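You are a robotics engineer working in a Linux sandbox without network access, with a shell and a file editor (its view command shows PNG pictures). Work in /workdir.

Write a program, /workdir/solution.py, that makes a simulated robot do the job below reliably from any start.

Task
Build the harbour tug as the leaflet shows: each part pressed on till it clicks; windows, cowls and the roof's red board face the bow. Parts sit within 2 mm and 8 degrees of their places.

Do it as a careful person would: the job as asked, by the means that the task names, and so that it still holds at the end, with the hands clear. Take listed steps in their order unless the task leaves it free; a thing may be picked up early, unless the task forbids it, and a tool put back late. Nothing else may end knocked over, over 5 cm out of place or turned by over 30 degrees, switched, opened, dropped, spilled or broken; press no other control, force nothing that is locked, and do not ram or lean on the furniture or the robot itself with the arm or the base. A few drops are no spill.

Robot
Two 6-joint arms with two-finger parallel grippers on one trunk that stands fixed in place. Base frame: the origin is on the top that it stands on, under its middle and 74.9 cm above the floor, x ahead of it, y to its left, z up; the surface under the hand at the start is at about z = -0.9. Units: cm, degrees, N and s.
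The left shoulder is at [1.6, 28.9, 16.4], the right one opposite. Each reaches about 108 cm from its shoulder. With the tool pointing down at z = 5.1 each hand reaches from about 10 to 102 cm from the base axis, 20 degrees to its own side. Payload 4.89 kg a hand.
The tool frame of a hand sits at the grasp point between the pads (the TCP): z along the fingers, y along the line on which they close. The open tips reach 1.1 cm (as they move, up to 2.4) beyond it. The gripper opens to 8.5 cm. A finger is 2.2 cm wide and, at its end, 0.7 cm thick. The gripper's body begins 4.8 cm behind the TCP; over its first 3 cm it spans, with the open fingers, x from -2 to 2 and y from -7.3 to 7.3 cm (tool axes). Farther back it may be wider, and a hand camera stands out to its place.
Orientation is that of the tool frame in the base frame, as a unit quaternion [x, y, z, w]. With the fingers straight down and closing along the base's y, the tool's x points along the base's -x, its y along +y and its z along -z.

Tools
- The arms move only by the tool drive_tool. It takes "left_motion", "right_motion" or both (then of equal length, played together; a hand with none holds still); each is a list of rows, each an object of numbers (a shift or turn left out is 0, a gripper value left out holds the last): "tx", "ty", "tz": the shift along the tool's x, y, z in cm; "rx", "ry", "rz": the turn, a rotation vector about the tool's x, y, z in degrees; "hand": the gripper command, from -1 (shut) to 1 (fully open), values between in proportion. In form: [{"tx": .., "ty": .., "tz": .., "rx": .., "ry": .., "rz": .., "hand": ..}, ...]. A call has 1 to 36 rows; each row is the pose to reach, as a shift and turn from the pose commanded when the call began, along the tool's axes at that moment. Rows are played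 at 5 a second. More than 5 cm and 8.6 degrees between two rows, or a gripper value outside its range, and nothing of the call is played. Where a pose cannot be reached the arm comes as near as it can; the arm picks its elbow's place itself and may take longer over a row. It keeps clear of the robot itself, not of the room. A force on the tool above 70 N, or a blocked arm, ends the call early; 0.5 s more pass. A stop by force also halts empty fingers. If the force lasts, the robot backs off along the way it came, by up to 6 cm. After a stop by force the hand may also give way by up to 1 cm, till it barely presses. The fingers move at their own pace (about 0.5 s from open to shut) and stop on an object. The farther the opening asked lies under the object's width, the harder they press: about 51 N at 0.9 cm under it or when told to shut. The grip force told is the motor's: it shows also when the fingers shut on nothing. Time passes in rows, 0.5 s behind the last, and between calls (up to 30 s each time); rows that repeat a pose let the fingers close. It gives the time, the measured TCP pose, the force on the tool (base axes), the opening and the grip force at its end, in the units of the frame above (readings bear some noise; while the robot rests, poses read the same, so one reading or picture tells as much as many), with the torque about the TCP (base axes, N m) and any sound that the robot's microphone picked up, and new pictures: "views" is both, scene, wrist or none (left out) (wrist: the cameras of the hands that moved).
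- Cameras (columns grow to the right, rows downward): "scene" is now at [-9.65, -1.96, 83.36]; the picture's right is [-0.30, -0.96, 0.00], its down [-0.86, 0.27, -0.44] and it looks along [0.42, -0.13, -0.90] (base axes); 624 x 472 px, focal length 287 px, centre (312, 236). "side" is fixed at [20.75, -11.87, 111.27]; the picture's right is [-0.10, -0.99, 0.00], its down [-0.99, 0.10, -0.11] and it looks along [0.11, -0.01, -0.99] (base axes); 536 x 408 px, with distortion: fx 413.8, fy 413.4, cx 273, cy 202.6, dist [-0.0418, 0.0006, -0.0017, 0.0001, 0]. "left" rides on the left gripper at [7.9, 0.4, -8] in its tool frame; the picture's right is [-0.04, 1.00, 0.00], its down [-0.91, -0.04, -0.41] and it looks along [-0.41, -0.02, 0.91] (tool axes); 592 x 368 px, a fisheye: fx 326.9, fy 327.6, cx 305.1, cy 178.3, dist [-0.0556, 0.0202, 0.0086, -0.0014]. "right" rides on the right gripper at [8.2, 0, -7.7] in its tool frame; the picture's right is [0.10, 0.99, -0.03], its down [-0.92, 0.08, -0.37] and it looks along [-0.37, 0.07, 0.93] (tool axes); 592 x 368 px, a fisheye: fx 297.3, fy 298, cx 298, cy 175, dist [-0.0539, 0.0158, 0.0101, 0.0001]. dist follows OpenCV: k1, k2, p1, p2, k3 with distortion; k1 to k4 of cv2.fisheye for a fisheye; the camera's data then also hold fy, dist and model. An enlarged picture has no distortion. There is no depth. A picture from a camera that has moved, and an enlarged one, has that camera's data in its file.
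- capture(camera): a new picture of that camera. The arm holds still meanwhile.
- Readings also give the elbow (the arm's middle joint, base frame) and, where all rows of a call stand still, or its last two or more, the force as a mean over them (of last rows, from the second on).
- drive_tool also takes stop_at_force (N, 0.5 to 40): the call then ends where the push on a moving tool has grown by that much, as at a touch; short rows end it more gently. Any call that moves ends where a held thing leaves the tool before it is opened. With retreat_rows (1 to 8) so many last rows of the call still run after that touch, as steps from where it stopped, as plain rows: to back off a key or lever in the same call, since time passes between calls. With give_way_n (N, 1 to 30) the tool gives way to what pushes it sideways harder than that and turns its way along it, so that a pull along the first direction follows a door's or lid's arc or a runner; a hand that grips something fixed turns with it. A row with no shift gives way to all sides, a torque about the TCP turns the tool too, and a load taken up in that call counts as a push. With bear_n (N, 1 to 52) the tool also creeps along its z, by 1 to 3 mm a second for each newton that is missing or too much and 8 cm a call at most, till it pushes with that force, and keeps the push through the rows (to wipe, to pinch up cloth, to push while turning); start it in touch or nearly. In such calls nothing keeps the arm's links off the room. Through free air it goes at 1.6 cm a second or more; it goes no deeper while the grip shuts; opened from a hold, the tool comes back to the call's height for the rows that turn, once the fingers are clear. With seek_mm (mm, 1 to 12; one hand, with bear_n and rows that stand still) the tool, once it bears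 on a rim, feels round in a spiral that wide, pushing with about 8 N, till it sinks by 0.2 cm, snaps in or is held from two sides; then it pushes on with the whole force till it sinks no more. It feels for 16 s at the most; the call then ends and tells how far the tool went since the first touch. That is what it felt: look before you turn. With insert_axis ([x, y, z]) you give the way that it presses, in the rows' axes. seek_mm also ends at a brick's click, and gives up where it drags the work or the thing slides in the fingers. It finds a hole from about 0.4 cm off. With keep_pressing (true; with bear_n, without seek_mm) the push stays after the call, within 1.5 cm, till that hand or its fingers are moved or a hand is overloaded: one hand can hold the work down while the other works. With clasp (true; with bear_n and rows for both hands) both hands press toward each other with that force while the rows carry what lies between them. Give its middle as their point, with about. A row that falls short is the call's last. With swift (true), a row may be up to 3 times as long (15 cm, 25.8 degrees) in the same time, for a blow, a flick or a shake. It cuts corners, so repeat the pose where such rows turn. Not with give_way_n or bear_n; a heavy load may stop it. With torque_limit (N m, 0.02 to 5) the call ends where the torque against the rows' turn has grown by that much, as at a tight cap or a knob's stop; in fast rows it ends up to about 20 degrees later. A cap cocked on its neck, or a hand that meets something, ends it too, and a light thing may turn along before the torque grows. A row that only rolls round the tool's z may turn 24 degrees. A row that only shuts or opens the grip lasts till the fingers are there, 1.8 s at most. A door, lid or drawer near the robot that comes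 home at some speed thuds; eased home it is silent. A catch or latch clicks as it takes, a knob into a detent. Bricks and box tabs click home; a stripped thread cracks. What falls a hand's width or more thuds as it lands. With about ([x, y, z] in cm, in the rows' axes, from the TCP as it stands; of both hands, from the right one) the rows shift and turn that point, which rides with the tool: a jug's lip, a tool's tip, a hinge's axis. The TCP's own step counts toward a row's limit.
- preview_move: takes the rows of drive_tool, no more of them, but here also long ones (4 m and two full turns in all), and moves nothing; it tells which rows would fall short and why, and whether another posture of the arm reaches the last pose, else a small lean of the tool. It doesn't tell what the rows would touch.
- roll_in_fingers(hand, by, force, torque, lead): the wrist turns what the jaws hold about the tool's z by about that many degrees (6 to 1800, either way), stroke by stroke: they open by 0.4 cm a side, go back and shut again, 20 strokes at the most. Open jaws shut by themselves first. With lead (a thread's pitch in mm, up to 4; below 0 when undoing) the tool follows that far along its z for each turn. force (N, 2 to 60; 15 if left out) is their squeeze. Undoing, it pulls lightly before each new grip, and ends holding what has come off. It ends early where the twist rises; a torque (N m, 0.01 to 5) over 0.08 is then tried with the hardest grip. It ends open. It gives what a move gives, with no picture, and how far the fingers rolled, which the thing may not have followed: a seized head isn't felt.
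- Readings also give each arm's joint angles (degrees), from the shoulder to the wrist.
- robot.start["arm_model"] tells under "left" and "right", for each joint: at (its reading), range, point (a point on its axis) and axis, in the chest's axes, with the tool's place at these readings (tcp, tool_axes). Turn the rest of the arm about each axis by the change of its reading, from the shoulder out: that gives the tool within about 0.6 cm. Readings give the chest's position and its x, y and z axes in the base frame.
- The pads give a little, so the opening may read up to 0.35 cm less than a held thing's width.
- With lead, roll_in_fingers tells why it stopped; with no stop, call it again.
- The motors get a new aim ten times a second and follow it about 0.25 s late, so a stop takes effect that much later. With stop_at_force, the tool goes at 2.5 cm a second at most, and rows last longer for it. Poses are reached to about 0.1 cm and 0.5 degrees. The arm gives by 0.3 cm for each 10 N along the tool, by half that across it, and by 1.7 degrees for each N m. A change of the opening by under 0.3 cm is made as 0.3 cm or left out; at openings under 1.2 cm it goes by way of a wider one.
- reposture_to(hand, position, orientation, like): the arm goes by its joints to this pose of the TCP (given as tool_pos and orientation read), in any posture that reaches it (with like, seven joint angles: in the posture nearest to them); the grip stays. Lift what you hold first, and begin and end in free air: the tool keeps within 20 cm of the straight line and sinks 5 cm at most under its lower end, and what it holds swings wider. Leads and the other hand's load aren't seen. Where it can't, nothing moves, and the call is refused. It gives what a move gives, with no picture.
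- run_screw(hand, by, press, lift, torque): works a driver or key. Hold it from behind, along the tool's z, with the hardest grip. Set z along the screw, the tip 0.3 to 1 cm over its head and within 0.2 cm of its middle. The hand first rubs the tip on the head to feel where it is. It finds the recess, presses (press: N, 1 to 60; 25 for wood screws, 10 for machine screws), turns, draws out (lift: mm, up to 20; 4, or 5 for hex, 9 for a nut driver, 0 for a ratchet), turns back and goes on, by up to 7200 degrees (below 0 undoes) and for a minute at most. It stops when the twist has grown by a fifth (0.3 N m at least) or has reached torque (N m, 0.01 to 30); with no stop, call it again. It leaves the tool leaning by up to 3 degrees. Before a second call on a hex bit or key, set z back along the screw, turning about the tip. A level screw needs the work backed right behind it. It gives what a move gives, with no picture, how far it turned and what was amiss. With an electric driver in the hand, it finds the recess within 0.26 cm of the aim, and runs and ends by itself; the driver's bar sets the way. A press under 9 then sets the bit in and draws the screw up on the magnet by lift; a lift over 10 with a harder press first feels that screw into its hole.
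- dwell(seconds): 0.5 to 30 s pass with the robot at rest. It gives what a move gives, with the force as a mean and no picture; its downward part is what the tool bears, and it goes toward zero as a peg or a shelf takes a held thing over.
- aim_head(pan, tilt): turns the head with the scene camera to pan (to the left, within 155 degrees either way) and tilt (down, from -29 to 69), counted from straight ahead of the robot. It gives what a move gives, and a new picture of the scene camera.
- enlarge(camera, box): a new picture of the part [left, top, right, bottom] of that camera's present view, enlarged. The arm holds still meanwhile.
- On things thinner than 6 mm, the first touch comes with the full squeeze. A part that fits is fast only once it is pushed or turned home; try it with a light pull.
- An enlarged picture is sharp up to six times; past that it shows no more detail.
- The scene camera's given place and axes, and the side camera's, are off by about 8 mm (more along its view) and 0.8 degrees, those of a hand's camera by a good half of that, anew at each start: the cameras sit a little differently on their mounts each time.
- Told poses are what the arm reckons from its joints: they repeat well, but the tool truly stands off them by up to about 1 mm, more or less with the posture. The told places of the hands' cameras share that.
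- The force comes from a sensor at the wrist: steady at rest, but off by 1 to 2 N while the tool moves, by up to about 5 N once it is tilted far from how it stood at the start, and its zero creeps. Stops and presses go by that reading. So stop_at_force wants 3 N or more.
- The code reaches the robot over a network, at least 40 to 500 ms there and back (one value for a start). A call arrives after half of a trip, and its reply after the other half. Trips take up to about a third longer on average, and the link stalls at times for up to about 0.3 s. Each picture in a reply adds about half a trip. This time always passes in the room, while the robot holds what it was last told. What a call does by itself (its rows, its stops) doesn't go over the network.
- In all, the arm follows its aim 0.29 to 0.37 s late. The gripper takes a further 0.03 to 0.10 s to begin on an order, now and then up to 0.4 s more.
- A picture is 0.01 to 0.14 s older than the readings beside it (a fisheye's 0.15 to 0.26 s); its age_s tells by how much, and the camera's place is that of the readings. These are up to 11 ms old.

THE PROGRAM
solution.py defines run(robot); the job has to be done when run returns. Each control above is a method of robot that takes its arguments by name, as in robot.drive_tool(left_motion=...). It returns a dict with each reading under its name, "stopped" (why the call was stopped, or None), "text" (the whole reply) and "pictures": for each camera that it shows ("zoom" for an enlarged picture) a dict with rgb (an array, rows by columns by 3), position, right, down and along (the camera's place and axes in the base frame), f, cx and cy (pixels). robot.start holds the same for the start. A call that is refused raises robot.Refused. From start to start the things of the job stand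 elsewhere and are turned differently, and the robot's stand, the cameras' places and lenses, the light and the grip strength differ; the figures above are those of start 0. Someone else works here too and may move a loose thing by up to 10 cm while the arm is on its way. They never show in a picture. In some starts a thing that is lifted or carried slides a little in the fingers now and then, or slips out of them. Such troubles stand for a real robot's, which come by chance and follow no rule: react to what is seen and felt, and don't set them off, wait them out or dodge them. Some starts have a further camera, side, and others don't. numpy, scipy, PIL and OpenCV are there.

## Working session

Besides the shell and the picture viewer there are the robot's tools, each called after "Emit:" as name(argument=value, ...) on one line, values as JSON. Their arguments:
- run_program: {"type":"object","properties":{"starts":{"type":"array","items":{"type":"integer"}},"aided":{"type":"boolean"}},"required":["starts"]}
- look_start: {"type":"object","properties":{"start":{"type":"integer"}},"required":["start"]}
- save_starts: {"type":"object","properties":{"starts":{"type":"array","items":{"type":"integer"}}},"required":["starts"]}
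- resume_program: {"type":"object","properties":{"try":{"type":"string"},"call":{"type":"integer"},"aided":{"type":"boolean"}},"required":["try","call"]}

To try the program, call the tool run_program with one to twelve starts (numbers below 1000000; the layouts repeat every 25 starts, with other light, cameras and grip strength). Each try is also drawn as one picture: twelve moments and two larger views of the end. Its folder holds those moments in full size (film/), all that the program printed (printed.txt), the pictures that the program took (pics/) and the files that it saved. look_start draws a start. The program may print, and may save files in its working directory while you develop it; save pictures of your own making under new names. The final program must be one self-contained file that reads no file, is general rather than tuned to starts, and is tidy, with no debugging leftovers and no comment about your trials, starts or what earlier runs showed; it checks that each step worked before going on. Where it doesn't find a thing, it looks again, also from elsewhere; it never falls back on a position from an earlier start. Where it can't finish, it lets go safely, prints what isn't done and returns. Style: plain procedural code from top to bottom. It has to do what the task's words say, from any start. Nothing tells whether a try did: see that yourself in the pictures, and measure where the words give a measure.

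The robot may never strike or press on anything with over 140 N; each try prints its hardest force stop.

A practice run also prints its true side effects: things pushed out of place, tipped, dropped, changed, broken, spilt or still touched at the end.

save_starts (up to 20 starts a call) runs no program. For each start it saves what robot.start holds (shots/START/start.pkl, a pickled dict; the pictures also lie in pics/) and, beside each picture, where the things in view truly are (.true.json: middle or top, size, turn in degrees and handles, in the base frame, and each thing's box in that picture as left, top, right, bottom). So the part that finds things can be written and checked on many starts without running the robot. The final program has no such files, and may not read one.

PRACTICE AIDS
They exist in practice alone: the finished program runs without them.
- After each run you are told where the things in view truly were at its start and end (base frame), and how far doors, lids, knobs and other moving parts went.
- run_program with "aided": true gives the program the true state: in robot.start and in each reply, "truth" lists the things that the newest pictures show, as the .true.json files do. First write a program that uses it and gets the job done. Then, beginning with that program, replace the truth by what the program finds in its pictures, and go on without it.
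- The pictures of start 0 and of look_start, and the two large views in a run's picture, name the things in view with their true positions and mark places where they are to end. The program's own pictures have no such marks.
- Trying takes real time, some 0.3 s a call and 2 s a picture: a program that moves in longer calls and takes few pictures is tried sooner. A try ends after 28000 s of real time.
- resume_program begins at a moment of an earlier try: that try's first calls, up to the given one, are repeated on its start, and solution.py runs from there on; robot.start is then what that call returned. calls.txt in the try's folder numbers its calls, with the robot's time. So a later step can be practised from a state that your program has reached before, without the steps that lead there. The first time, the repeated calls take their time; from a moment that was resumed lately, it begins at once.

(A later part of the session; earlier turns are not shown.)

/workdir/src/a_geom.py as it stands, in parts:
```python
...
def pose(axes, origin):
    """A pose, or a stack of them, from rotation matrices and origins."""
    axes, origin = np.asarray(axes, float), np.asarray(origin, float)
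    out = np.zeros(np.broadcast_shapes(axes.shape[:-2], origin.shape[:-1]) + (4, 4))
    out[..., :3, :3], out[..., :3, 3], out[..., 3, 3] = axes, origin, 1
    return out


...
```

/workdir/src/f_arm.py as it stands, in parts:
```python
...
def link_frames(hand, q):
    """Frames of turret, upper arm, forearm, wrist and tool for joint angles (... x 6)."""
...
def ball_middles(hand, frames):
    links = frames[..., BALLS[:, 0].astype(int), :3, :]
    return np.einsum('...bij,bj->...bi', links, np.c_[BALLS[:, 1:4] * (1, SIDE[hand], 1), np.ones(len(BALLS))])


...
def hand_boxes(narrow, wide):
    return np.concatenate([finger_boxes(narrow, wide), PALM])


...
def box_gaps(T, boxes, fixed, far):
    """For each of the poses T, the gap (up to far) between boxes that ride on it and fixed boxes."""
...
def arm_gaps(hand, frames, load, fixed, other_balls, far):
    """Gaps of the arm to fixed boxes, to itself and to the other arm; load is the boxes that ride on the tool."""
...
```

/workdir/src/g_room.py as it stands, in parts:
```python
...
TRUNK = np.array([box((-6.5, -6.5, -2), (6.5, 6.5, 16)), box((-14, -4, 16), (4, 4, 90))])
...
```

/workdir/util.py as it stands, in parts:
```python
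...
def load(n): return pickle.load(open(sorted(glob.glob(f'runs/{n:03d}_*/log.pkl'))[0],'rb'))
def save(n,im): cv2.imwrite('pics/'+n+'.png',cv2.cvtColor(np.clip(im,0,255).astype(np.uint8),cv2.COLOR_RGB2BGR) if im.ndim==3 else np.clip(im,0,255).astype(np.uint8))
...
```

Emit:
run_program(starts=[100,101,107,111])

```text
start 100: the program ran to its end; ended at 1354 s after 598 calls; force stops 0; side effects: none; picture: runs/021_start100/film.png
truly, at the start (base frame, cm): deckhouse middle [45.8, -10.0, 1.6], turned 90.0 degrees; towing winch middle [44.0, 1.2, 1.5], turned -19.0 degrees; engine hatch middle [44.8, -21.5, 0.9], turned -90.0 degrees; lifeboat middle [16.0, 23.3, 0.2], turned -96.0 degrees; anchor windlass middle [41.8, -44.5, 0.9], turned 127.0 degrees; wheelhouse middle [18.6, -52.6, 0.7], turned 163.0 degrees; wheelhouse roof middle [48.1, -38.4, 0.8], turned 2.0 degrees; signal mast middle [55.9, 19.3, -0.4], turned 80.0 degrees; roof beacon middle [30.5, -48.5, 0.7], turned -158.0 degrees; smokestack middle [43.8, 30.2, 1.4], turned -85.0 degrees; smokestack crown middle [31.6, 28.2, 0.6], turned 159.0 degrees; bollard middle [20.8, 32.7, -0.2], turned -64.0 degrees; bollard middle [27.5, 20.8, 0.7], turned -72.0 degrees; bollard middle [49.8, -33.4, 0.7], turned -179.0 degrees; life raft middle [33.8, 19.6, 0.7], turned 85.0 degrees; life raft middle [25.1, -48.7, 0.7], turned 45.0 degrees
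truly, at the end (base frame, cm): deckhouse middle [31.3, -12.1, 5.8], turned -90.0 degrees; towing winch middle [31.2, -2.0, 5.6], turned -90.0 degrees; engine hatch middle [31.2, 2.4, 5.0], turned 90.0 degrees; lifeboat middle [31.2, 2.4, 6.5], turned -90.0 degrees; anchor windlass middle [31.4, -22.3, 5.3], turned -90.0 degrees; wheelhouse middle [18.6, -52.6, 0.7], turned 163.0 degrees; wheelhouse roof middle [48.1, -38.4, 0.8], turned 2.0 degrees; signal mast middle [55.9, 19.3, -0.4], turned 80.0 degrees; roof beacon middle [30.3, -48.5, 0.7], turned 174.0 degrees; smokestack middle [43.8, 30.0, 1.4], turned -117.0 degrees; smokestack crown middle [31.6, 28.2, 0.6], turned 159.0 degrees; bollard middle [33.0, 6.4, 5.2], turned -163.0 degrees; bollard middle [29.3, 6.3, 5.2], turned -165.0 degrees; bollard middle [31.4, -25.9, 5.2], turned -10.0 degrees; life raft middle [35.7, -7.7, 5.3], turned 91.0 degrees; life raft middle [26.8, -7.7, 5.3], turned -89.0 degrees
Trying again: the bollard slipped out of the fingers.
Trying again: the life raft slipped out of the fingers.
Not finished: the cowl is not to be found. Not fitted: cowl, red light, green light, wheelhouse, smokestack, roof, crown, mast, beacon.

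start 101: the program ran to its end; ended at 1402 s after 328 calls; force stops 0; side effects: none; picture: runs/021_start101/film.png
truly, at the start (base frame, cm): deckhouse middle [43.4, 3.4, 1.9], turned 93.0 degrees; towing winch middle [44.9, 33.6, 1.8], turned 170.0 degrees; engine hatch middle [40.1, -8.0, 1.2], turned 19.0 degrees; lifeboat middle [55.7, 34.8, 0.5], turned 158.0 degrees; anchor windlass middle [22.1, -39.7, 0.3], turned 80.0 degrees; wheelhouse middle [25.3, -20.9, 1.9], turned -117.0 degrees; wheelhouse roof middle [32.0, -47.2, 0.3], turned -52.0 degrees; signal mast middle [39.6, 37.5, 0.8], turned 32.0 degrees; roof beacon middle [23.7, -32.1, 1.0], turned -57.0 degrees; smokestack middle [22.1, 34.0, 1.8], turned -85.0 degrees; smokestack crown middle [50.4, 51.2, 0.1], turned 98.0 degrees; bollard middle [17.1, 46.2, 0.1], turned 51.0 degrees; bollard middle [47.7, 29.4, 1.0], turned 26.0 degrees; bollard middle [42.2, -28.7, 1.0], turned -126.0 degrees; life raft middle [40.8, 21.7, 1.0], turned -62.0 degrees; life raft middle [29.7, -38.6, 0.1], turned -58.0 degrees
truly, at the end (base frame, cm): deckhouse middle [43.4, 3.4, 1.9], turned 93.0 degrees; towing winch middle [44.9, 33.6, 1.8], turned 170.0 degrees; engine hatch middle [40.1, -8.0, 1.2], turned 19.0 degrees; lifeboat middle [55.7, 34.8, 0.5], turned 158.0 degrees; anchor windlass middle [22.1, -39.7, 0.3], turned 80.0 degrees; wheelhouse middle [25.3, -20.9, 1.9], turned -117.0 degrees; wheelhouse roof middle [32.0, -47.2, 0.3], turned -52.0 degrees; signal mast middle [39.6, 37.5, 0.8], turned 32.0 degrees; roof beacon middle [23.9, -32.0, 1.0], turned 17.0 degrees; smokestack middle [22.3, 33.9, 1.8], turned 0.0 degrees; smokestack crown middle [50.4, 51.2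, 0.1], turned 98.0 degrees; bollard middle [12.6, 48.4, 0.2], turned -27.0 degrees; bollard middle [30.8, 21.2, 5.5], turned 156.0 degrees; bollard middle [27.2, 21.4, 5.5], turned 171.0 degrees; life raft middle [40.8, 21.7, 1.0], turned -62.0 degrees; life raft middle [29.7, -38.6, 0.1], turned -58.0 degrees
Trying again: the arm was stopped on its way.
Trying again: the fingers did not close on the bollard.
Trying again: there is no way to grasp the bollard.
Trying again: there is no way to grasp the bollard.
Trying again: there is no way to grasp the bollard.
Trying again: there is no way to grasp the bollard.
Trying again: there is no way to grasp the bollard.
Trying again: there is no way to grasp the bollard.
Trying again: there is no way to grasp the bollard.
Trying again: there is no way to grasp the bollard.
Trying again: there is no way to grasp the bollard.
Trying again: there is no way to grasp the bollard.
Trying again: there is no way to grasp the bollard.
Trying again: there is no way to grasp the bollard.
Trying again: there is no way to grasp the bollard.
Trying again: there is no way to grasp the bollard.
Trying again: there is no way to grasp the bollard.
Trying again: there is no way to grasp the bollard.
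Not finished: the bollard could not be fitted. Not fitted: bollard, life raft, life raft, windlass, hatch, winch, lifeboat, deckhouse, cowl, cowl, red light, green light, wheelhouse, smokestack, roof, crown, mast, beacon.

start 107: the program ran to its end; ended at 1954 s after 770 calls; force stops 0; side effects: none; picture: runs/021_start107/film.png
truly, at the start (base frame, cm): deckhouse middle [42.3, -9.8, 2.1], turned 85.0 degrees; towing winch middle [36.5, 17.2, 2.0], turned -22.0 degrees; engine hatch middle [42.7, -24.5, 1.4], turned 128.0 degrees; lifeboat middle [49.2, 15.7, 1.2], turned 136.0 degrees; anchor windlass middle [29.6, -37.3, 1.4], turned 115.0 degrees; wheelhouse middle [53.8, -43.4, 1.2], turned 93.0 degrees; wheelhouse roof middle [21.1, -43.7, 1.3], turned 10.0 degrees; signal mast middle [17.2, 34.1, 0.1], turned -3.0 degrees; roof beacon middle [46.4, -34.2, 1.2], turned -178.0 degrees; smokestack middle [14.8, 31.7, 1.0], turned -57.0 degrees; smokestack crown middle [34.0, 31.2, 0.8], turned -35.0 degrees; bollard middle [21.8, 28.5, 1.2], turned -26.0 degrees; bollard middle [42.8, 28.4, 1.2], turned -46.0 degrees; bollard middle [22.3, -56.1, 0.3], turned 39.0 degrees; life raft middle [50.4, 23.1, 0.3], turned -52.0 degrees; life raft middle [44.6, -40.9, 1.2], turned -82.0 degrees
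truly, at the end (base frame, cm): deckhouse middle [29.0, -13.6, 6.1], turned -89.0 degrees; towing winch middle [28.9, -3.9, 5.9], turned 91.0 degrees; engine hatch middle [28.8, 0.3, 5.4], turned 91.0 degrees; lifeboat middle [28.8, 0.3, 6.8], turned -88.0 degrees; anchor windlass middle [29.2, -23.3, 5.6], turned 91.0 degrees; wheelhouse middle [29.1, -17.9, 8.7], turned -89.0 degrees; wheelhouse roof middle [29.1, -17.9, 10.5], turned -89.0 degrees; signal mast middle [29.0, -16.5, 14.6], turned 91.0 degrees; roof beacon middle [29.1, -19.3, 11.8], turned -40.0 degrees; smokestack middle [29.0, -12.5, 9.2], turned 75.0 degrees; smokestack crown middle [29.0, -12.5, 11.5], turned -115.0 degrees; bollard middle [30.5, 4.0, 5.5], turned 165.0 degrees; bollard middle [27.0, 4.0, 5.5], turned -180.0 degrees; bollard middle [29.2, -26.7, 5.5], turned -2.0 degrees; life raft middle [24.7, -9.4, 5.6], turned -89.0 degrees; life raft middle [33.2, -9.3, 5.6], turned 91.0 degrees
Trying again: the arm has no free way.
The tug is built.

start 111: the program ran to its end; ended at 1556 s after 699 calls; force stops 0; side effects: none; picture: runs/021_start111/film.png
truly, at the start (base frame, cm): deckhouse middle [44.3, 6.4, 1.6], turned 95.0 degrees; towing winch middle [47.8, 45.9, 1.4], turned -114.0 degrees; engine hatch middle [41.3, -6.5, 0.9], turned 9.0 degrees; lifeboat middle [31.9, 32.7, 1.1], turned 153.0 degrees; anchor windlass middle [18.4, -35.8, 0.0], turned 50.0 degrees; wheelhouse middle [44.6, -24.9, 1.6], turned 112.0 degrees; wheelhouse roof middle [34.4, -40.1, -0.1], turned 24.0 degrees; signal mast middle [31.4, 54.5, -0.4], turned 146.0 degrees; roof beacon middle [51.3, -29.8, -0.2], turned -48.0 degrees; smokestack middle [43.8,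 35.0, 1.4], turned 132.0 degrees; smokestack crown middle [43.5, 28.5, 0.6], turned -96.0 degrees; bollard middle [20.3, 53.1, -0.2], turned -41.0 degrees; bollard middle [26.5, 54.1, -0.2], turned 122.0 degrees; bollard middle [43.8, -18.3, 0.7], turned -104.0 degrees; life raft middle [42.3, 53.3, -0.2], turned 54.0 degrees; life raft middle [51.9, -18.0, -0.2], turned 140.0 degrees
truly, at the end (base frame, cm): deckhouse middle [28.5, 6.0, 5.6], turned -90.0 degrees; towing winch middle [28.5, 15.7, 5.4], turned 90.0 degrees; engine hatch middle [28.5, 20.0, 4.8], turned 90.0 degrees; lifeboat middle [28.5, 20.0, 6.3], turned 90.0 degrees; anchor windlass middle [28.6, -3.9, 5.1], turned -90.0 degrees; wheelhouse middle [28.6, 1.6, 8.2], turned -90.0 degrees; wheelhouse roof middle [34.4, -40.1, -0.1], turned 24.0 degrees; signal mast middle [31.4, 54.5, -0.4], turned 146.0 degrees; roof beacon middle [51.3, -29.8, -0.2], turned -48.0 degrees; smokestack middle [28.5, 7.1, 8.8], turned -95.0 degrees; smokestack crown middle [43.5, 28.5, 0.6], turned -96.0 degrees; bollard middle [26.6, 23.7, 5.0], turned 136.0 degrees; bollard middle [30.2, 23.7, 5.0], turned -73.0 degrees; bollard middle [28.6, -7.3, 5.0], turned 4.0 degrees; life raft middle [24.3, 10.2, 5.1], turned -89.0 degrees; life raft middle [32.8, 10.2, 5.1], turned 90.0 degrees
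Trying again: the bollard slipped out of the fingers.
Trying again: the arm was stopped on its way.
Trying again: the arm was stopped on its way.
Trying again: the life raft is no longer where it was.
Trying again: the arm was stopped on its way.
Trying again: the arm was stopped on its way.
Trying again: the arm has no free way.
Trying again: the arm was stopped on its way.
Trying again: the arm was stopped on its way.
Trying again: the arm has no free way.
Trying again: the arm was stopped on its way.
Trying again: the arm has no free way.
Trying again: the arm has no free way.
Trying again: the arm has no free way.
Trying again: the arm has no free way.
Trying again: the arm has no free way.
Trying again: the arm has no free way.
Trying again: the arm has no free way.
Trying again: the arm has no free way.
Trying again: the arm has no free way.
Not finished: the roof could not be fitted. Not fitted: roof, crown, mast, beacon.
```

```bash
cd /workdir && python sm.py -t runs/021_start* | sed 's/; the commanded pose is now the measured one//g' | cut -c1-900; grep -h END runs/021_*/out.txt
```

```text
runs/021_start100
 0 bollard #76: [none] [D l 40/30 c3.1] [l 42/44v c0.9] {#101 travel<aim_at<fill  stopped in row 4 (left hand): the held thing left the tool} !!drive the bollard slipped out of the fingers [l 11/75 c2.4] h16 |P 12@5 1@13* 1@3
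 4 life raft #208: [r 45/45v c0.7] {#220 travel<aim_at<fill  heard: thud stopped in row 7 (right hand): the held thing left the tool}*: thud stopped in ro !!drive the life raft slipped out of the fingers [none] [D r 1/0 c-0.2] [r 37/52 c0.1] h43 h46 h88 h40(3,-1) |P 16@5 13@13 3@22* 6@6
runs/021_start101
 1 bollard #113: [l 48/37v c2.1] !!pick_up the arm was stopped on its way [none] [D none] [D l 51/22v c1.5] !!pick_up the fingers did not close on the bollard [r 56/30v c1.7] h11 |P 6@3 3@14 -6@23* -5@3
 2 bollard #164: [none] [D none] [D none] PARK [D none] [D none] PARK !!relay there is no way to grasp the bollard [none] [D none] [D none] PARK [D none] [D none] PARK !!relay there is no way to grasp the bollard [none] [D none] [D none] PARK [D none] [D none] PARK !!relay there is no way to grasp the bollard [none] [D none] [D none] PARK [D none] [D none] PARK !!relay there is no way to grasp the bollard [none] [D none] [D none] PARK [D none] [D none] PARK !!relay there is no way to grasp the bollard [none] [D none] [D none] PARK [D none] [D none] PARK !!relay there is no way to grasp the bollard [none] [D none] [D none] PARK [D none] [D none] PARK !!relay there is no way to grasp the bollard [none] [D none] [D none] PARK [D none] [D none] PARK !!relay there is no way to grasp the bollard [none] [D none] [D none] PARK [D none] [D none] PARK !!relay there is no way to grasp the bollard [
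runs/021_start107
 15 smokestack #576: [none] [D l 52/30 c3.1] [l 59/29v c-0.1] !!aim_at the arm has no free way [l 52/37v c-0.4] h12 |P 13@5 12@13 10@23 -1@31* 1@5
runs/021_start111
 0 bollard #73: [l 19/67 c1.7] {#84 travel<aim_at<fill  stopped in row 17 (left hand): the held thing left the tool} !!drive the bollard slipped out of the fingers [none] [D l 8/30 c3.8] [l 56/30v c1.0] h11 |P 10@2 10@14 2@24* 3@3
 3 life raft #194: [none] [D l 7/7v c-0.3] !!pick_up the arm was stopped on its way !!inspect the arm was stopped on its way [none] [D l 7/7v c-0.4] !!pick_up the life raft is no longer where it was [none] [D l 2/0 c-1.0] [r 52/37v c0.2] h16 |P 16@3 12@14 7@22 -3@33* 2@6
 16 roof #616: [l 14/15 c-0.9] !!pick_up the arm was stopped on its way !!inspect the arm was stopped on its way [l 14/15 c-0.9] !!pick_up the arm has no free way [l 14/15v c-0.9] !!pick_up the arm was stopped on its way !!inspect the arm was stopped on its way [l 14/15v c-0.9] !!pick_up the arm has no free way [l 14/15v c-0.9] !!pick_up the arm was stopped on its way [l 14/15 c-0.9] !!pick_up the arm has no free way [l 13/15 c-0.9] !!pick_up the arm has no free way [l 14/15v c-0.9] !!pick_up the arm has no free way [l 14/15 c-0.9] !!pick_up the arm has no free way [l 14/15 c-0.9] !!pick_up the arm has no free way [l 14/15 c-0.9] !!pick_up the arm has no free way [l 14/15v c-0.9] !!pick_up the arm has no free way [l 14/15 c-0.9] !!pick_up the arm has no free way [l 14/15 c-0.9] !!pick_up the arm has no free way
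END cpu 329
END cpu 744
END cpu 185
END cpu 239
```

```bash
cd /workdir && f(){ awk "/=====SEAT $2 /{p=1;print;next} /=====SEAT/{p=0} p" runs/$1/out.txt | sed 's/; the commanded pose.*//' | cut -c1-210; }; f 021_start101 1 | grep -B7 -m1 'was stopped'; echo; f 021_start111 3 | grep -B7 -m2 'was stopped'; echo;  f 021_start111 16 | grep -B7 -m3 TROUBLE; echo; f 021_start107 15 | grep -B8 -m1 TROUBLE; grep -h PARK runs/021_start1{11,07}/out.txt; echo; f 021_start100 11 | grep -v '^ #\|^photo' | cut -c1-400; grep -h -m1 SURVEY runs/021_start100/out.txt
```

```text
 #114 303.8 travel<look<inspect l 11 [21.58, 51.62, 8.51] F [-0.5, -1.8, 0.1] w 8.53
photo 36 look<inspect<locate left [17.17 46.24  0.02] [25.54 46.55 18.14] [-58. -20. 144.  98. 102.  38.] cpu 112
 #116 307.4 travel<look<inspect l 10 [20.09, 54.28, 6.66] F [-0.8, -1.5, -0.2] w 8.53
photo 37 look<inspect<locate left [17.17 46.24  0.02] [17.23 54.87 17.88] [-82. -10. 143.  94.  93. -23.] cpu 112
INSPECT bollard [17.17 46.24  0.02] -> [('bollard', array([17.12, 46.17,  0.16]), np.float64(0.8), 0.64)]
PLAN fit bollard [17.12 46.17  0.16] up [-0.71 -0.7   0.07] l 48/37v c2.1 play 0.6 slant 0.0 w 1.53 from [18.69 44.9   2.15] to [26.89 19.65  7.59]
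 #118 314.0 travel<pick_up<fill l 30 [18.65, 46.14, 6.07] F [-0.5, -1.9, 1.0] w 2.04 left hand out of reach, approached as far as the arm can: row 18 (row 18: the arm would meet the robot's body; short by 0.2 c
!! TROUBLE pick_up the arm was stopped on its way

photo 54 look<inspect<locate right [ 51.88 -17.96  -0.32] [ 39.39 -18.57  15.95] [  1.   2. 146. 178.  78.  60.] cpu 107
INSPECT life raft [ 51.88 -17.96  -0.32] -> [('life raft', array([ 51.92, -17.98,  -0.2 ]), np.float64(0.86), 0.73)]
PLAN fit none life raft [ 51.92 -17.98  -0.2 ] [ 0.  1. -0.]
PLAN detour life raft [ 51.92 -17.98  -0.2 ] up [ 0.  1. -0.] l 7/7v c-0.3 play 1.2 slant 0.0 w 2.62 from [ 52.  -17.9   2. ] to [ 24.66 -21.92   3.01]
 #199 473.1 travel<use<pick_up r 12 [45.01, -30.1, 32.05] F [-0.1, 0.2, 0.7] w 8.52
 #200 481.2 travel<pick_up<relay l 36 [50.51, -17.08, 7.84] F [-1.6, 0.8, -1.0] w 3.8 left hand out of reach, approached as far as the arm can: row 36 (row 36: the arm would meet the other arm; short by 0.6 cm 
 #201 482.0 travel<pick_up<relay l 3 [50.52, -17.08, 7.82] F [-1.6, 0.3, -1.3] w 3.8 left hand out of reach, approached as far as the arm can: row 1 (row 1: the arm would meet the other arm; short by 1.0 cm and
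!! TROUBLE pick_up the arm was stopped on its way
 #202 488.0 travel<use<look l 26 [44.8, 54.09, 31.53] F [-0.8, -0.8, 0.2] w 3.8
!! TROUBLE inspect the arm was stopped on its way

photo 134 look<inspect<locate right [ 34.41 -40.06  -0.14] [ 39.64 -32.35  20.16] [  2.  11. 116.  98. 109.  10.] cpu 174
 #620 1346.9 travel<look<inspect r 9 [32.96, -35.69, 12.4] F [-0.1, 1.4, 1.0] w 8.52
photo 135 look<inspect<locate right [ 34.41 -40.06  -0.14] [ 23.18 -33.84  18.12] [  1. -31. 154. 140. 108.   1.] cpu 174
INSPECT roof [ 34.41 -40.06  -0.14] -> [('roof', array([ 34.44, -40.08,  -0.19]), np.float64(0.83), 0.9)]
PLAN fit roof [ 34.44 -40.08  -0.19] up [0.01 0.   1.  ] l 14/15 c-0.9 play 1.2 slant 0.0 w 4.90 from [ 34.47 -40.08   1.6 ] to [28.56  1.57 11.78]
 #622 1353.2 travel<use<pick_up r 9 [44.94, -30.04, 32.03] F [-0.3, 0.5, 0.2] w 8.52
 #623 1360.0 travel<pick_up<fill l 33 [43.82, -24.31, 7.25] F [-1.9, 0.1, -0.3] w 6.12 left hand out of reach, approached as far as the arm can: row 27 (row 27: the arm would meet the other arm; short by 3.1 cm
!! TROUBLE pick_up the arm was stopped on its way
 #624 1366.2 travel<use<look l 27 [44.48, 54.01, 31.87] F [-0.1, -0.3, -0.4] w 6.12
!! TROUBLE inspect the arm was stopped on its way
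 #625 1368.7 travel<look<inspect r 9 [42.49, -35.67, 9.52] F [-0.4, 1.1, -1.4] w 8.52
photo 136 look<inspect<locate right [ 34.44 -40.08  -0.19] [ 39.61 -32.42  20.13] [  2.  11. 116.  98. 110.  10.] cpu 178
 #627 1371.4 travel<look<inspect r 9 [32.96, -35.68, 12.27] F [-0.4, 1.0, 0.9] w 8.52
photo 137 look<inspect<locate right [ 34.44 -40.08  -0.19] [ 23.17 -33.75  17.98] [  1. -31. 154. 140. 109.   1.] cpu 179
INSPECT roof [ 34.44 -40.08  -0.19] -> [('roof', array([ 34.42, -40.09,  -0.18]), np.float64(0.84), 0.91)]
PLAN fit roof [ 34.42 -40.09  -0.18] up [0.01 0.01 1.  ] l 14/15 c-0.9 play 1.2 slant 0.0 w 4.90 from [ 34.44 -40.1    1.53] to [28.56  1.59 11.7 ]
 #629 1377.1 travel<use<pick_up r 9 [44.99, -29.89, 32.02] F [-0.2, -0.4, 0.5] w 8.52
!! TROUBLE pick_up the arm has no free way

INSPECT smokestack [14.42 22.2   1.13] -> [('smokestack', array([13.85, 23.18,  1.05]), np.float64(0.87), 0.74)]
PLAN fit smokestack [13.85 23.18  1.05] up [-0.45  0.89  0.  ] l 59/29v c-0.1 play 1.2 slant 0.0 w 2.79 from [12.77 22.64  1.91] to [ 28.92 -13.31  10.41]
 #598 1505.5 travel<pick_up<fill l 22 [12.74, 22.68, 6.39] F [-0.9, -1.2, 1.0] w 4.0
photo 130 pick_up<fill left [13.85 23.18  1.05] [10.24 21.13 16.61] [ 87.   2. 150. 117. 142. -48.] cpu 160
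   fit pick_up part sup 0.86 d [-0.02  0.04  0.01] r [ 0.1 -0.1  0.2]
 #600 1510.7 approach<pick_up<fill l 17 [12.79, 22.66, 1.95] F [-1.2, -1.0, 1.6] w 4.0
 #601 1512.2 pick_up<fill l 2 [12.79, 22.66, 1.96] F [-1.4, -1.2, 2.3] w 2.82
 #602 1515.0 slide<pick_up<fill l 9 [12.73, 22.72, 6.38] F [-0.9, -0.8, 0.3] w 2.82
!! TROUBLE aim_at the arm has no free way
PARK left None [-36.27 -14.49 106.46  91.97  90.   -36.27]
PARK right None [ -2.07 -14.49 106.46  91.97  90.    -2.07]
PARK left None [-36.27 -14.49 106.46  91.97  90.   -36.27]
PARK right None [-36.27 -14.49 106.46  91.97  90.   -36.27]

=====SEAT 11 cowl call 479 cpu 205
INSPECT cowl [ 45.98 -13.44   0.59] -> []
INSPECT cowl [ 70.09 -75.72  -0.19] -> []
INSPECT cowl [ 71.21 -75.31  -0.22] -> []
INSPECT cowl [79.95 31.8  -0.21] -> []
INSPECT cowl [79.58 29.69 -0.24] -> []
INSPECT cowl [78.91 28.55 -0.36] -> []
INSPECT cowl [ 68.64 -75.38  -0.2 ] -> []
SURVEY 9 [('beaco', 30, -48, 54), ('cowl', 29, -18, 18), ('crown', 32, 28, 76), ('green', 20, -45, 68), ('mast', 56, 19, 81), ('red l', 50, -47, 77), ('roof', 48, -38, 89), ('smoke', 44, 30, 65), ('wheel', 18, 
INSPECT cowl [ 28.99 -17.92   7.58] -> []
SCAN [ 28.99 -17.92   7.58] [] HINTS [('roof', 32, -8, 47), ('roof', 32, -9, 73), ('roof', 30, -16, 31), ('roof', 33, -10, 28), ('roof', 31, -6, 28), ('cowl', 32, -7, 98), ('cowl', 31, -6, 92), ('cowl', 33, -9,
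INSPECT cowl [ 32.09 -79.    -0.31] -> []
INSPECT cowl [80.18 31.74 -0.14] -> []
INSPECT cowl [ 27.71 -77.55  -0.33] -> []
INSPECT cowl [ 28.94 -77.72  -0.38] -> []
INSPECT cowl [79.81 30.21 -0.2 ] -> []
INSPECT cowl [78.06 26.68 -0.29] -> []
SURVEY 8 [('beaco', 30, -48, 60), ('crown', 32, 28, 76), ('green', 20, -45, 68), ('mast', 56, 19, 76), ('red l', 50, -47, 77), ('roof', 48, -38, 89), ('smoke', 44, 30, 65), ('wheel', 18, -53, 73)]
INSPECT cowl [ 50.03 -76.92  -0.36] -> []
INSPECT cowl [ 50.15 -75.98  -0.26] -> []
INSPECT cowl [ 51.75 -76.74  -0.28] -> []
INSPECT cowl [ 52.84 -77.02  -0.35] -> []
INSPECT cowl [ 49.28 -75.39  -0.27] -> []
INSPECT cowl [78.08 39.94 -0.39] -> []
INSPECT cowl [79.99 38.8  -0.28] -> []
SURVEY 9 [('beaco', 30, -48, 33), ('cowl', 33, -16, 43), ('crown', 32, 28, 76), ('green', 20, -45, 68), ('mast', 56, 19, 76), ('red l', 50, -47, 77), ('roof', 48, -38, 89), ('smoke', 44, 30, 64), ('wheel', 18, 
INSPECT cowl [ 33.49 -16.1    8.69] -> []
SCAN [ 33.49 -16.1    8.69] [] HINTS [('wheel', 26, -32, 57), ('roof', 32, -8, 32), ('roof', 29, -17, 28), ('roof', 31, -9, 27), ('roof', 30, -15, 27), ('cowl', 32, -6, 96), ('cowl', 28, -16, 98), ('cowl', 29, 
INSPECT cowl [80.36 16.18 -0.2 ] -> []
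INSPECT cowl [80.02 18.73 -0.16] -> []
INSPECT cowl [ 56.1  -79.59  -0.19] -> []
INSPECT cowl [ 54.81 -79.01  -0.29] -> []
INSPECT cowl [78.28 21.21 -0.39] -> []
INSPECT cowl [79.52 20.14 -0.25] -> []
END cpu 329
SURVEY 20 [('beaco', 30, -48, 60), ('bolla', 21, 33, 56), ('bolla', 28, 21, 37), ('bolla', 50, -33, 42), ('cowl', 53, 31, 29), ('cowl', 31, 15, 69), ('crown', 32, 28, 72), ('deckh', 46, -10, 75), ('green', 20, -45, 60), ('hatch', 45, -22, 56), ('life ', 34, 20, 43), ('life ', 25, -49, 51), ('lifeb', 16, 23, 89), ('mast', 56, 19, 78), ('red l', 50, -47, 72), ('roof', 48, -38, 84), ('smoke', 44, 30, 62), ('wheel', 18, -53, 76), ('winch', 44, 1, 39), ('windl', 42, -44, 41)]
```

```bash
cd /workdir && export OMP_NUM_THREADS=1; cat > f.sh <<'E'
#!/bin/bash
awk "/=====SEAT $2 /{p=1;print;next} /=====SEAT/{p=0} p" /workdir/runs/$1/out.txt | sed 's/; the commanded pose.*//; s/np.float64//g; s/array//g; s/out of reach, approached as far as the arm can//' | cut -c1-${3:-210}
E
chmod +x f.sh; ./f.sh 021_start101 1 400| grep -A22 '#118' | grep -v 'travel<look'; ./f.sh 021_start101 2 | head -7;  rm -f pics/a.png; python vw.py runs/021_start101 320 '[36,37,40,41,43,49,50,51]' raw >/dev/null
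```

```text
 #118 314.0 travel<pick_up<fill l 30 [18.65, 46.14, 6.07] F [-0.5, -1.9, 1.0] w 2.04 left hand : row 18 (row 18: the arm would meet the robot's body; short by 0.2 cm and 4.0 degrees)
!! TROUBLE pick_up the arm was stopped on its way
photo 38 look<inspect<locate left [17.12 46.17  0.16] [24.53 50.53 17.98] [-39.  -5. 139.  97. 103. -36.] cpu 114
photo 39 look<inspect<locate left [17.12 46.17  0.16] [23.39 35.81 15.92] [ 16.   1. 145. 104. 123. -31.] cpu 115
INSPECT bollard [17.12 46.17  0.16] -> [('bollard', ([17.11, 46.19,  0.14]), (0.8), 0.46)]
PLAN fit none bollard [17.11 46.19  0.14] [-0.7  -0.71  0.05]
PLAN detour none bollard [17.11 46.19  0.14] [-0.7  -0.71  0.05]
PLAN detour bollard [17.11 46.19  0.14] up [-0.7  -0.71  0.05] l 51/22v c1.5 play 1.8 slant 0.0 w 1.53 from [19.05 45.44  2.02] to [30.9  40.46  4.08]
 #124 335.6 travel<pick_up<relay l 16 [19.12, 45.34, 6.49] F [0.1, -2.5, 1.2] w 3.32
photo 40 pick_up<relay<fill left [17.11 46.19  0.14] [21.13 44.56 17.88] [-19.  -6. 146.  97. 121. -25.] cpu 123
   fit pick_up part sup 0.83 d [-0.03 -0.02 -0.03] r [0.  0.1 0.3]
 #126 340.5 approach<pick_up<relay l 17 [19.03, 45.37, 1.99] F [-0.5, -2.8, 1.7] w 3.32
 #127 342.2 pick_up<relay<fill l 2 [19.03, 45.37, 1.99] F [-0.2, -2.0, 1.1] w 0.0
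 #128 343.5 let_go<pick_up<relay l 1 [19.03, 45.37, 1.99] F [-0.3, -2.0, 1.2] w 2.08
 #129 345.2 slide<let_go<pick_up l 4 [19.03, 45.36, 3.52] F [-0.5, -2.7, 1.0] w 2.08
!! TROUBLE pick_up the fingers did not close on the bollard
photo 41 look<inspect<locate left [17.07 46.12  0.1 ] [25.67 46.39 18.04] [-28.  -4. 139.  99. 108. -22.] cpu 123
=====SEAT 2 bollard call 164 cpu 130
 #165 435.6 travel<look<inspect l 12 [40.27, 55.5, 9.15] F [-0.2, -1.5, 0.2] w 8.53
photo 49 look<inspect<locate left [33.88 54.95  0.55] [38.27 62.26 18.34] [-39.   8. 118.  98.  95. -71.] cpu 130
 #167 439.1 travel<look<inspect l 10 [35.42, 52.49, 11.1] F [0.6, 0.5, 0.0] w 8.53
photo 50 look<inspect<locate left [33.88 54.95  0.55] [26.91 50.92 18.83] [-40. -25. 150. 138.  95. -40.] cpu 130
INSPECT green light [33.88 54.95  0.55] -> []
 #169 451.0 travel<use<look l 9 [44.83, 53.98, 32.03] F [-0.2, -0.3, -0.2] w 8.53
```

View /workdir/pics/a.png

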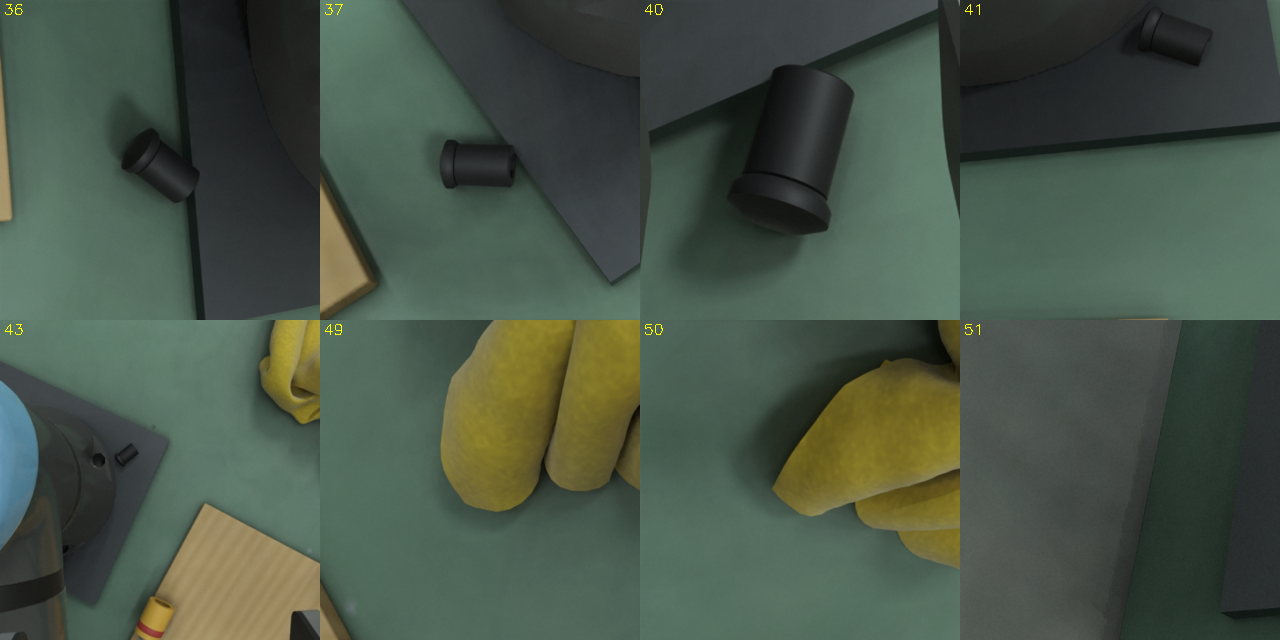

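```bash
cd /workdir && export OMP_NUM_THREADS=1; grep -l -i preview runs/*/calls.txt | head -3; grep -h -i -m2 -A3 'would' runs/00*/printed.txt runs/01*/printed.txt | cut -c1-420 | head -12; grep -n preview ex*.py | head; grep -n cowl runs/021_start100/out.txt | cut -c1-260 | sed -n '2,9p' | sed 's/HINTS.*//'
```

```text
runs/012_start0/calls.txt
ex3.py:16:        try: r=robot.preview_move(left_motion=rows)
119:SCAN [18.84 13.02  0.  ] [('life ', 34, 20, 43), ('bolla', 28, 21, 37), ('cowl', 31, 15, 69), ('lifeb', 16, 23, 89), ('bolla', 16, 9, 55)] 
323:SURVEY 15 [('beaco', 30, -48, 54), ('cowl', 31, 15, 69), ('crown', 32, 28, 76), ('deckh', 46, -10, 75), ('green', 20, -44, 51), ('hatch', 45, -21, 73), ('life ', 34, -43, 62), ('lifeb', 16, 23, 100), ('mast', 56, 19, 78), ('red l', 50, -47, 72), ('roof', 4
486:SCAN [43.96  1.18  1.4 ] [('deckh', 46, -10, 74), ('winch', 44, 1, 44)] 
603:=====SEAT 10 cowl call 453 cpu 202
609:INSPECT cowl [30.91 14.98  0.48] -> [('cowl', array([30.99, 14.92,  0.59]), np.float64(0.81), 0.66)]
610:PLAN fit cowl [30.99 14.92  0.59] up [ 1. -0. -0.] l 60/30v c1.4 play 1.2 slant 0.0 w 1.24 from [31.86 14.85  2.61] to [33.01 -8.42  9.52]
641:=====SEAT 11 cowl call 479 cpu 205
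647:INSPECT cowl [ 45.98 -13.44   0.59] -> []
```

```bash
cd /workdir && python - <<'E'
from PIL import Image
im=Image.open('runs/021_start100/film.png'); im.crop((0,600,640,1000)).resize((1120,700)).save('pics/b.png')
E
```

```text
(no output)
```

View /workdir/pics/b.png

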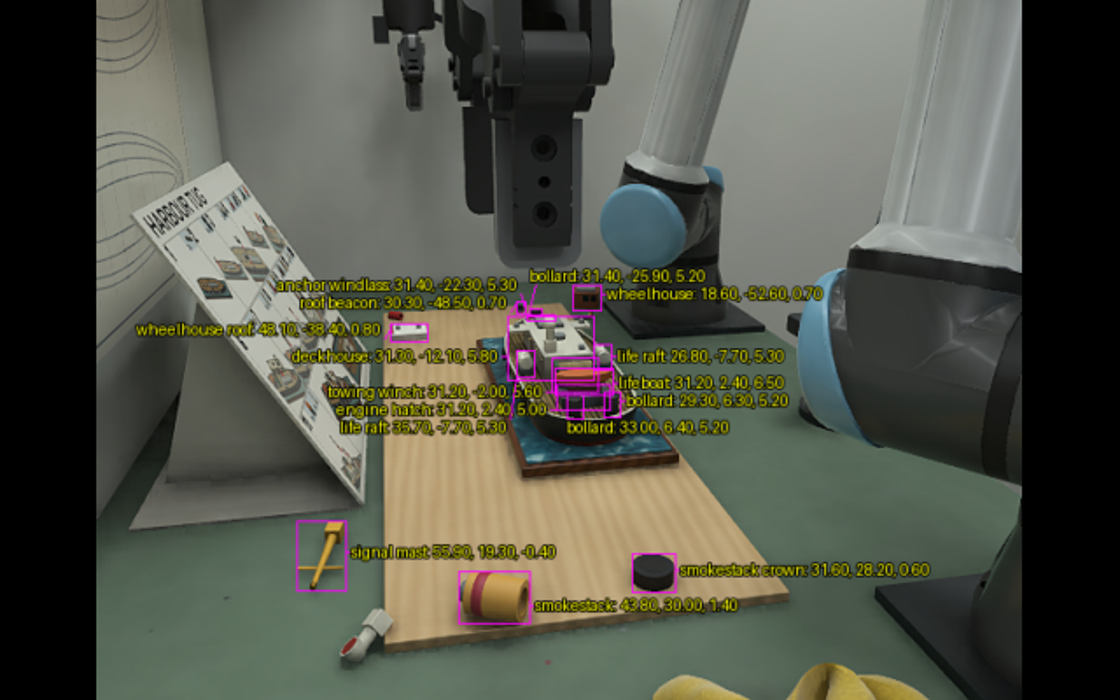

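```bash
cd /workdir && export OMP_NUM_THREADS=1; sed -n 1,30p ex3.py; head -c 1500 runs/012_start0/printed.txt; ls runs/012_start0 | head; grep -c survey runs/021_start100/out.txt; grep 'photo.*survey' runs/021_start100/out.txt | awk '{printf "%s ",$2}'
```

```text
import time
def run(robot):
    rig.robot=robot; rig.reading=robot.start; h='left'
    line(h,shift((36,8,26))@DOWN)
    out=[]; t0=time.time()
    while len(out)<400 and time.time()-t0<200:
        p=RANDOM.uniform((3,-10,2),(40,56,10)); T=shift(p)@turn(Z,RANDOM.uniform(0,360))@turn(Y,RANDOM.choice([0,25,45,55]))@turn(Z,RANDOM.choice([0,180]))@DOWN
        q=joints_for(h,T)
        if np.isnan(q[0]): continue
        ob=np.c_[ball_middles('right',link_frames('right',joints('right'))),BALLS[:,4]]
        fixed=np.array([box((-5,-5,-1),(5,5,15)),box((-12,-3,15),(3,3,80)),box((-3,33,-1),(15,51,.5))]); B=hand_boxes(8.5,8.5)
        g=min(arm_gaps(h,q[None],B,fixed,ob,9.)[0],box_gaps(T[None],B,fixed,9)[0])
        if not -4<g<6: continue
        part=inv(tool(h))@tool_at(h,np.r_[np.linspace(joints(h),q,9)[1:]])
        rows=[dict(zip(('tx','ty','tz','rx','ry','rz'),map(float,r))) for r in np.c_[part[:,:3,3],rotation_vector(part)]]
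        try: r=robot.preview_move(left_motion=rows)
        except robot.Refused as e: print(e); continue
        out.append((T,q,r['text']))
    print(len(out),r.keys())
    pickle.dump(out,open('log.pkl','wb'))
400 dict_keys(['stopped', 'text', 'every row is in reach', 'pictures'])
calls.txt
film
film.png
log.pkl
pics
printed.txt
solution.py
150
13 14 15 16 17 18 19 20 21 22 23 24 25 26 27 59 60 61 62 63 64 65 66 67 68 69 70 71 72 73 117 118 119 120 121 122 123 124 125 126 127 128 129 130 131 135 136 137 138 139 140 141 142 143 144 145 146 147 148 149 150 151 152 153 154 155 156 157 158 159 160 161 162 163 164 
```

```bash
cd /workdir && export OMP_NUM_THREADS=1; cat > /tmp/t.py <<'E'
import sys; sys.path.insert(0,'/workdir')
from lib import *
import re
D=pickle.load(open('runs/012_start0/log.pkl','rb'))
seen=set()
for T,q,t in D:
    k=re.sub(r'[-\d.]+','',t)[:400]
    if k not in seen and len(seen)<3: seen.add(k); print(t[:600],'\n')
qr=np.array([-33.1,-10.1,111.5,101.5,90,-33.1]); ob=ball_middles('right',link_frames('right',qr))
R=[]
for T,q,t in D:
    F=link_frames('left',q[None]); B=hand_boxes(8.5,8.5)
    own=arm_gaps('left',F,B,TRUNK[:0],ob+500,9)[0]; both=arm_gaps('left',F,B,TRUNK[:0],ob,9)[0]; tr=min(box_gaps(F[:,4],B,TRUNK,9)[0],arm_gaps('left',F,B,TRUNK,ob+500,9)[0])
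    m=re.search(r'row 8\b[^;\n]*',t); R.append((min(own,both,tr),own,both,tr,'meet' in t,'other' in t.replace('another',''),))
R=np.array(R)
for lo in np.arange(-5,4,.5):
    k=(R[:,0]>=lo)&(R[:,0]<lo+.5); print(lo,'own',(k&(R[:,1]==R[:,0])).sum(),R[k&(R[:,1]==R[:,0]),4].sum(),'other',(k&(R[:,2]<R[:,1])&(R[:,2]==R[:,0])).sum(),R[k&(R[:,2]<R[:,1])&(R[:,2]==R[:,0]),4].sum(),'trunk',(k&(R[:,3]<R[:,1])&(R[:,3]==R[:,0])).sum(),R[k&(R[:,3]<R[:,1])&(R[:,3]==R[:,0]),4].sum())
E
python /tmp/t.py
```

```text
every row is in reach 

left hand would fall short: row 8 (row 8: the arm would meet the robot's body; short by 2.2 cm and 5.0 degrees; no clear posture reaches the last pose from here) 

left hand would fall short: row 7, 8 (row 7: joint 6 at its end (1 is at the shoulder); short by 0.5 cm and 40.0 degrees; another posture of the arm reaches the last pose) 

-5.0 own 4 4.0 other 0 0.0 trunk 6 5.0
-4.5 own 2 2.0 other 0 0.0 trunk 10 7.0
-4.0 own 3 3.0 other 0 0.0 trunk 12 5.0
-3.5 own 3 3.0 other 0 0.0 trunk 4 1.0
-3.0 own 5 4.0 other 0 0.0 trunk 8 1.0
-2.5 own 4 4.0 other 1 0.0 trunk 9 1.0
-2.0 own 5 4.0 other 1 0.0 trunk 13 0.0
-1.5 own 3 2.0 other 0 0.0 trunk 10 0.0
-1.0 own 7 4.0 other 0 0.0 trunk 8 1.0
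-0.5 own 12 3.0 other 1 0.0 trunk 6 0.0
0.0 own 11 1.0 other 2 1.0 trunk 9 0.0
0.5 own 19 0.0 other 1 0.0 trunk 11 1.0
1.0 own 12 2.0 other 1 0.0 trunk 10 0.0
1.5 own 14 1.0 other 0 0.0 trunk 6 0.0
2.0 own 18 0.0 other 0 0.0 trunk 8 0.0
2.5 own 15 0.0 other 0 0.0 trunk 10 0.0
3.0 own 21 0.0 other 0 0.0 trunk 11 0.0
3.5 own 19 0.0 other 0 0.0 trunk 8 0.0
```

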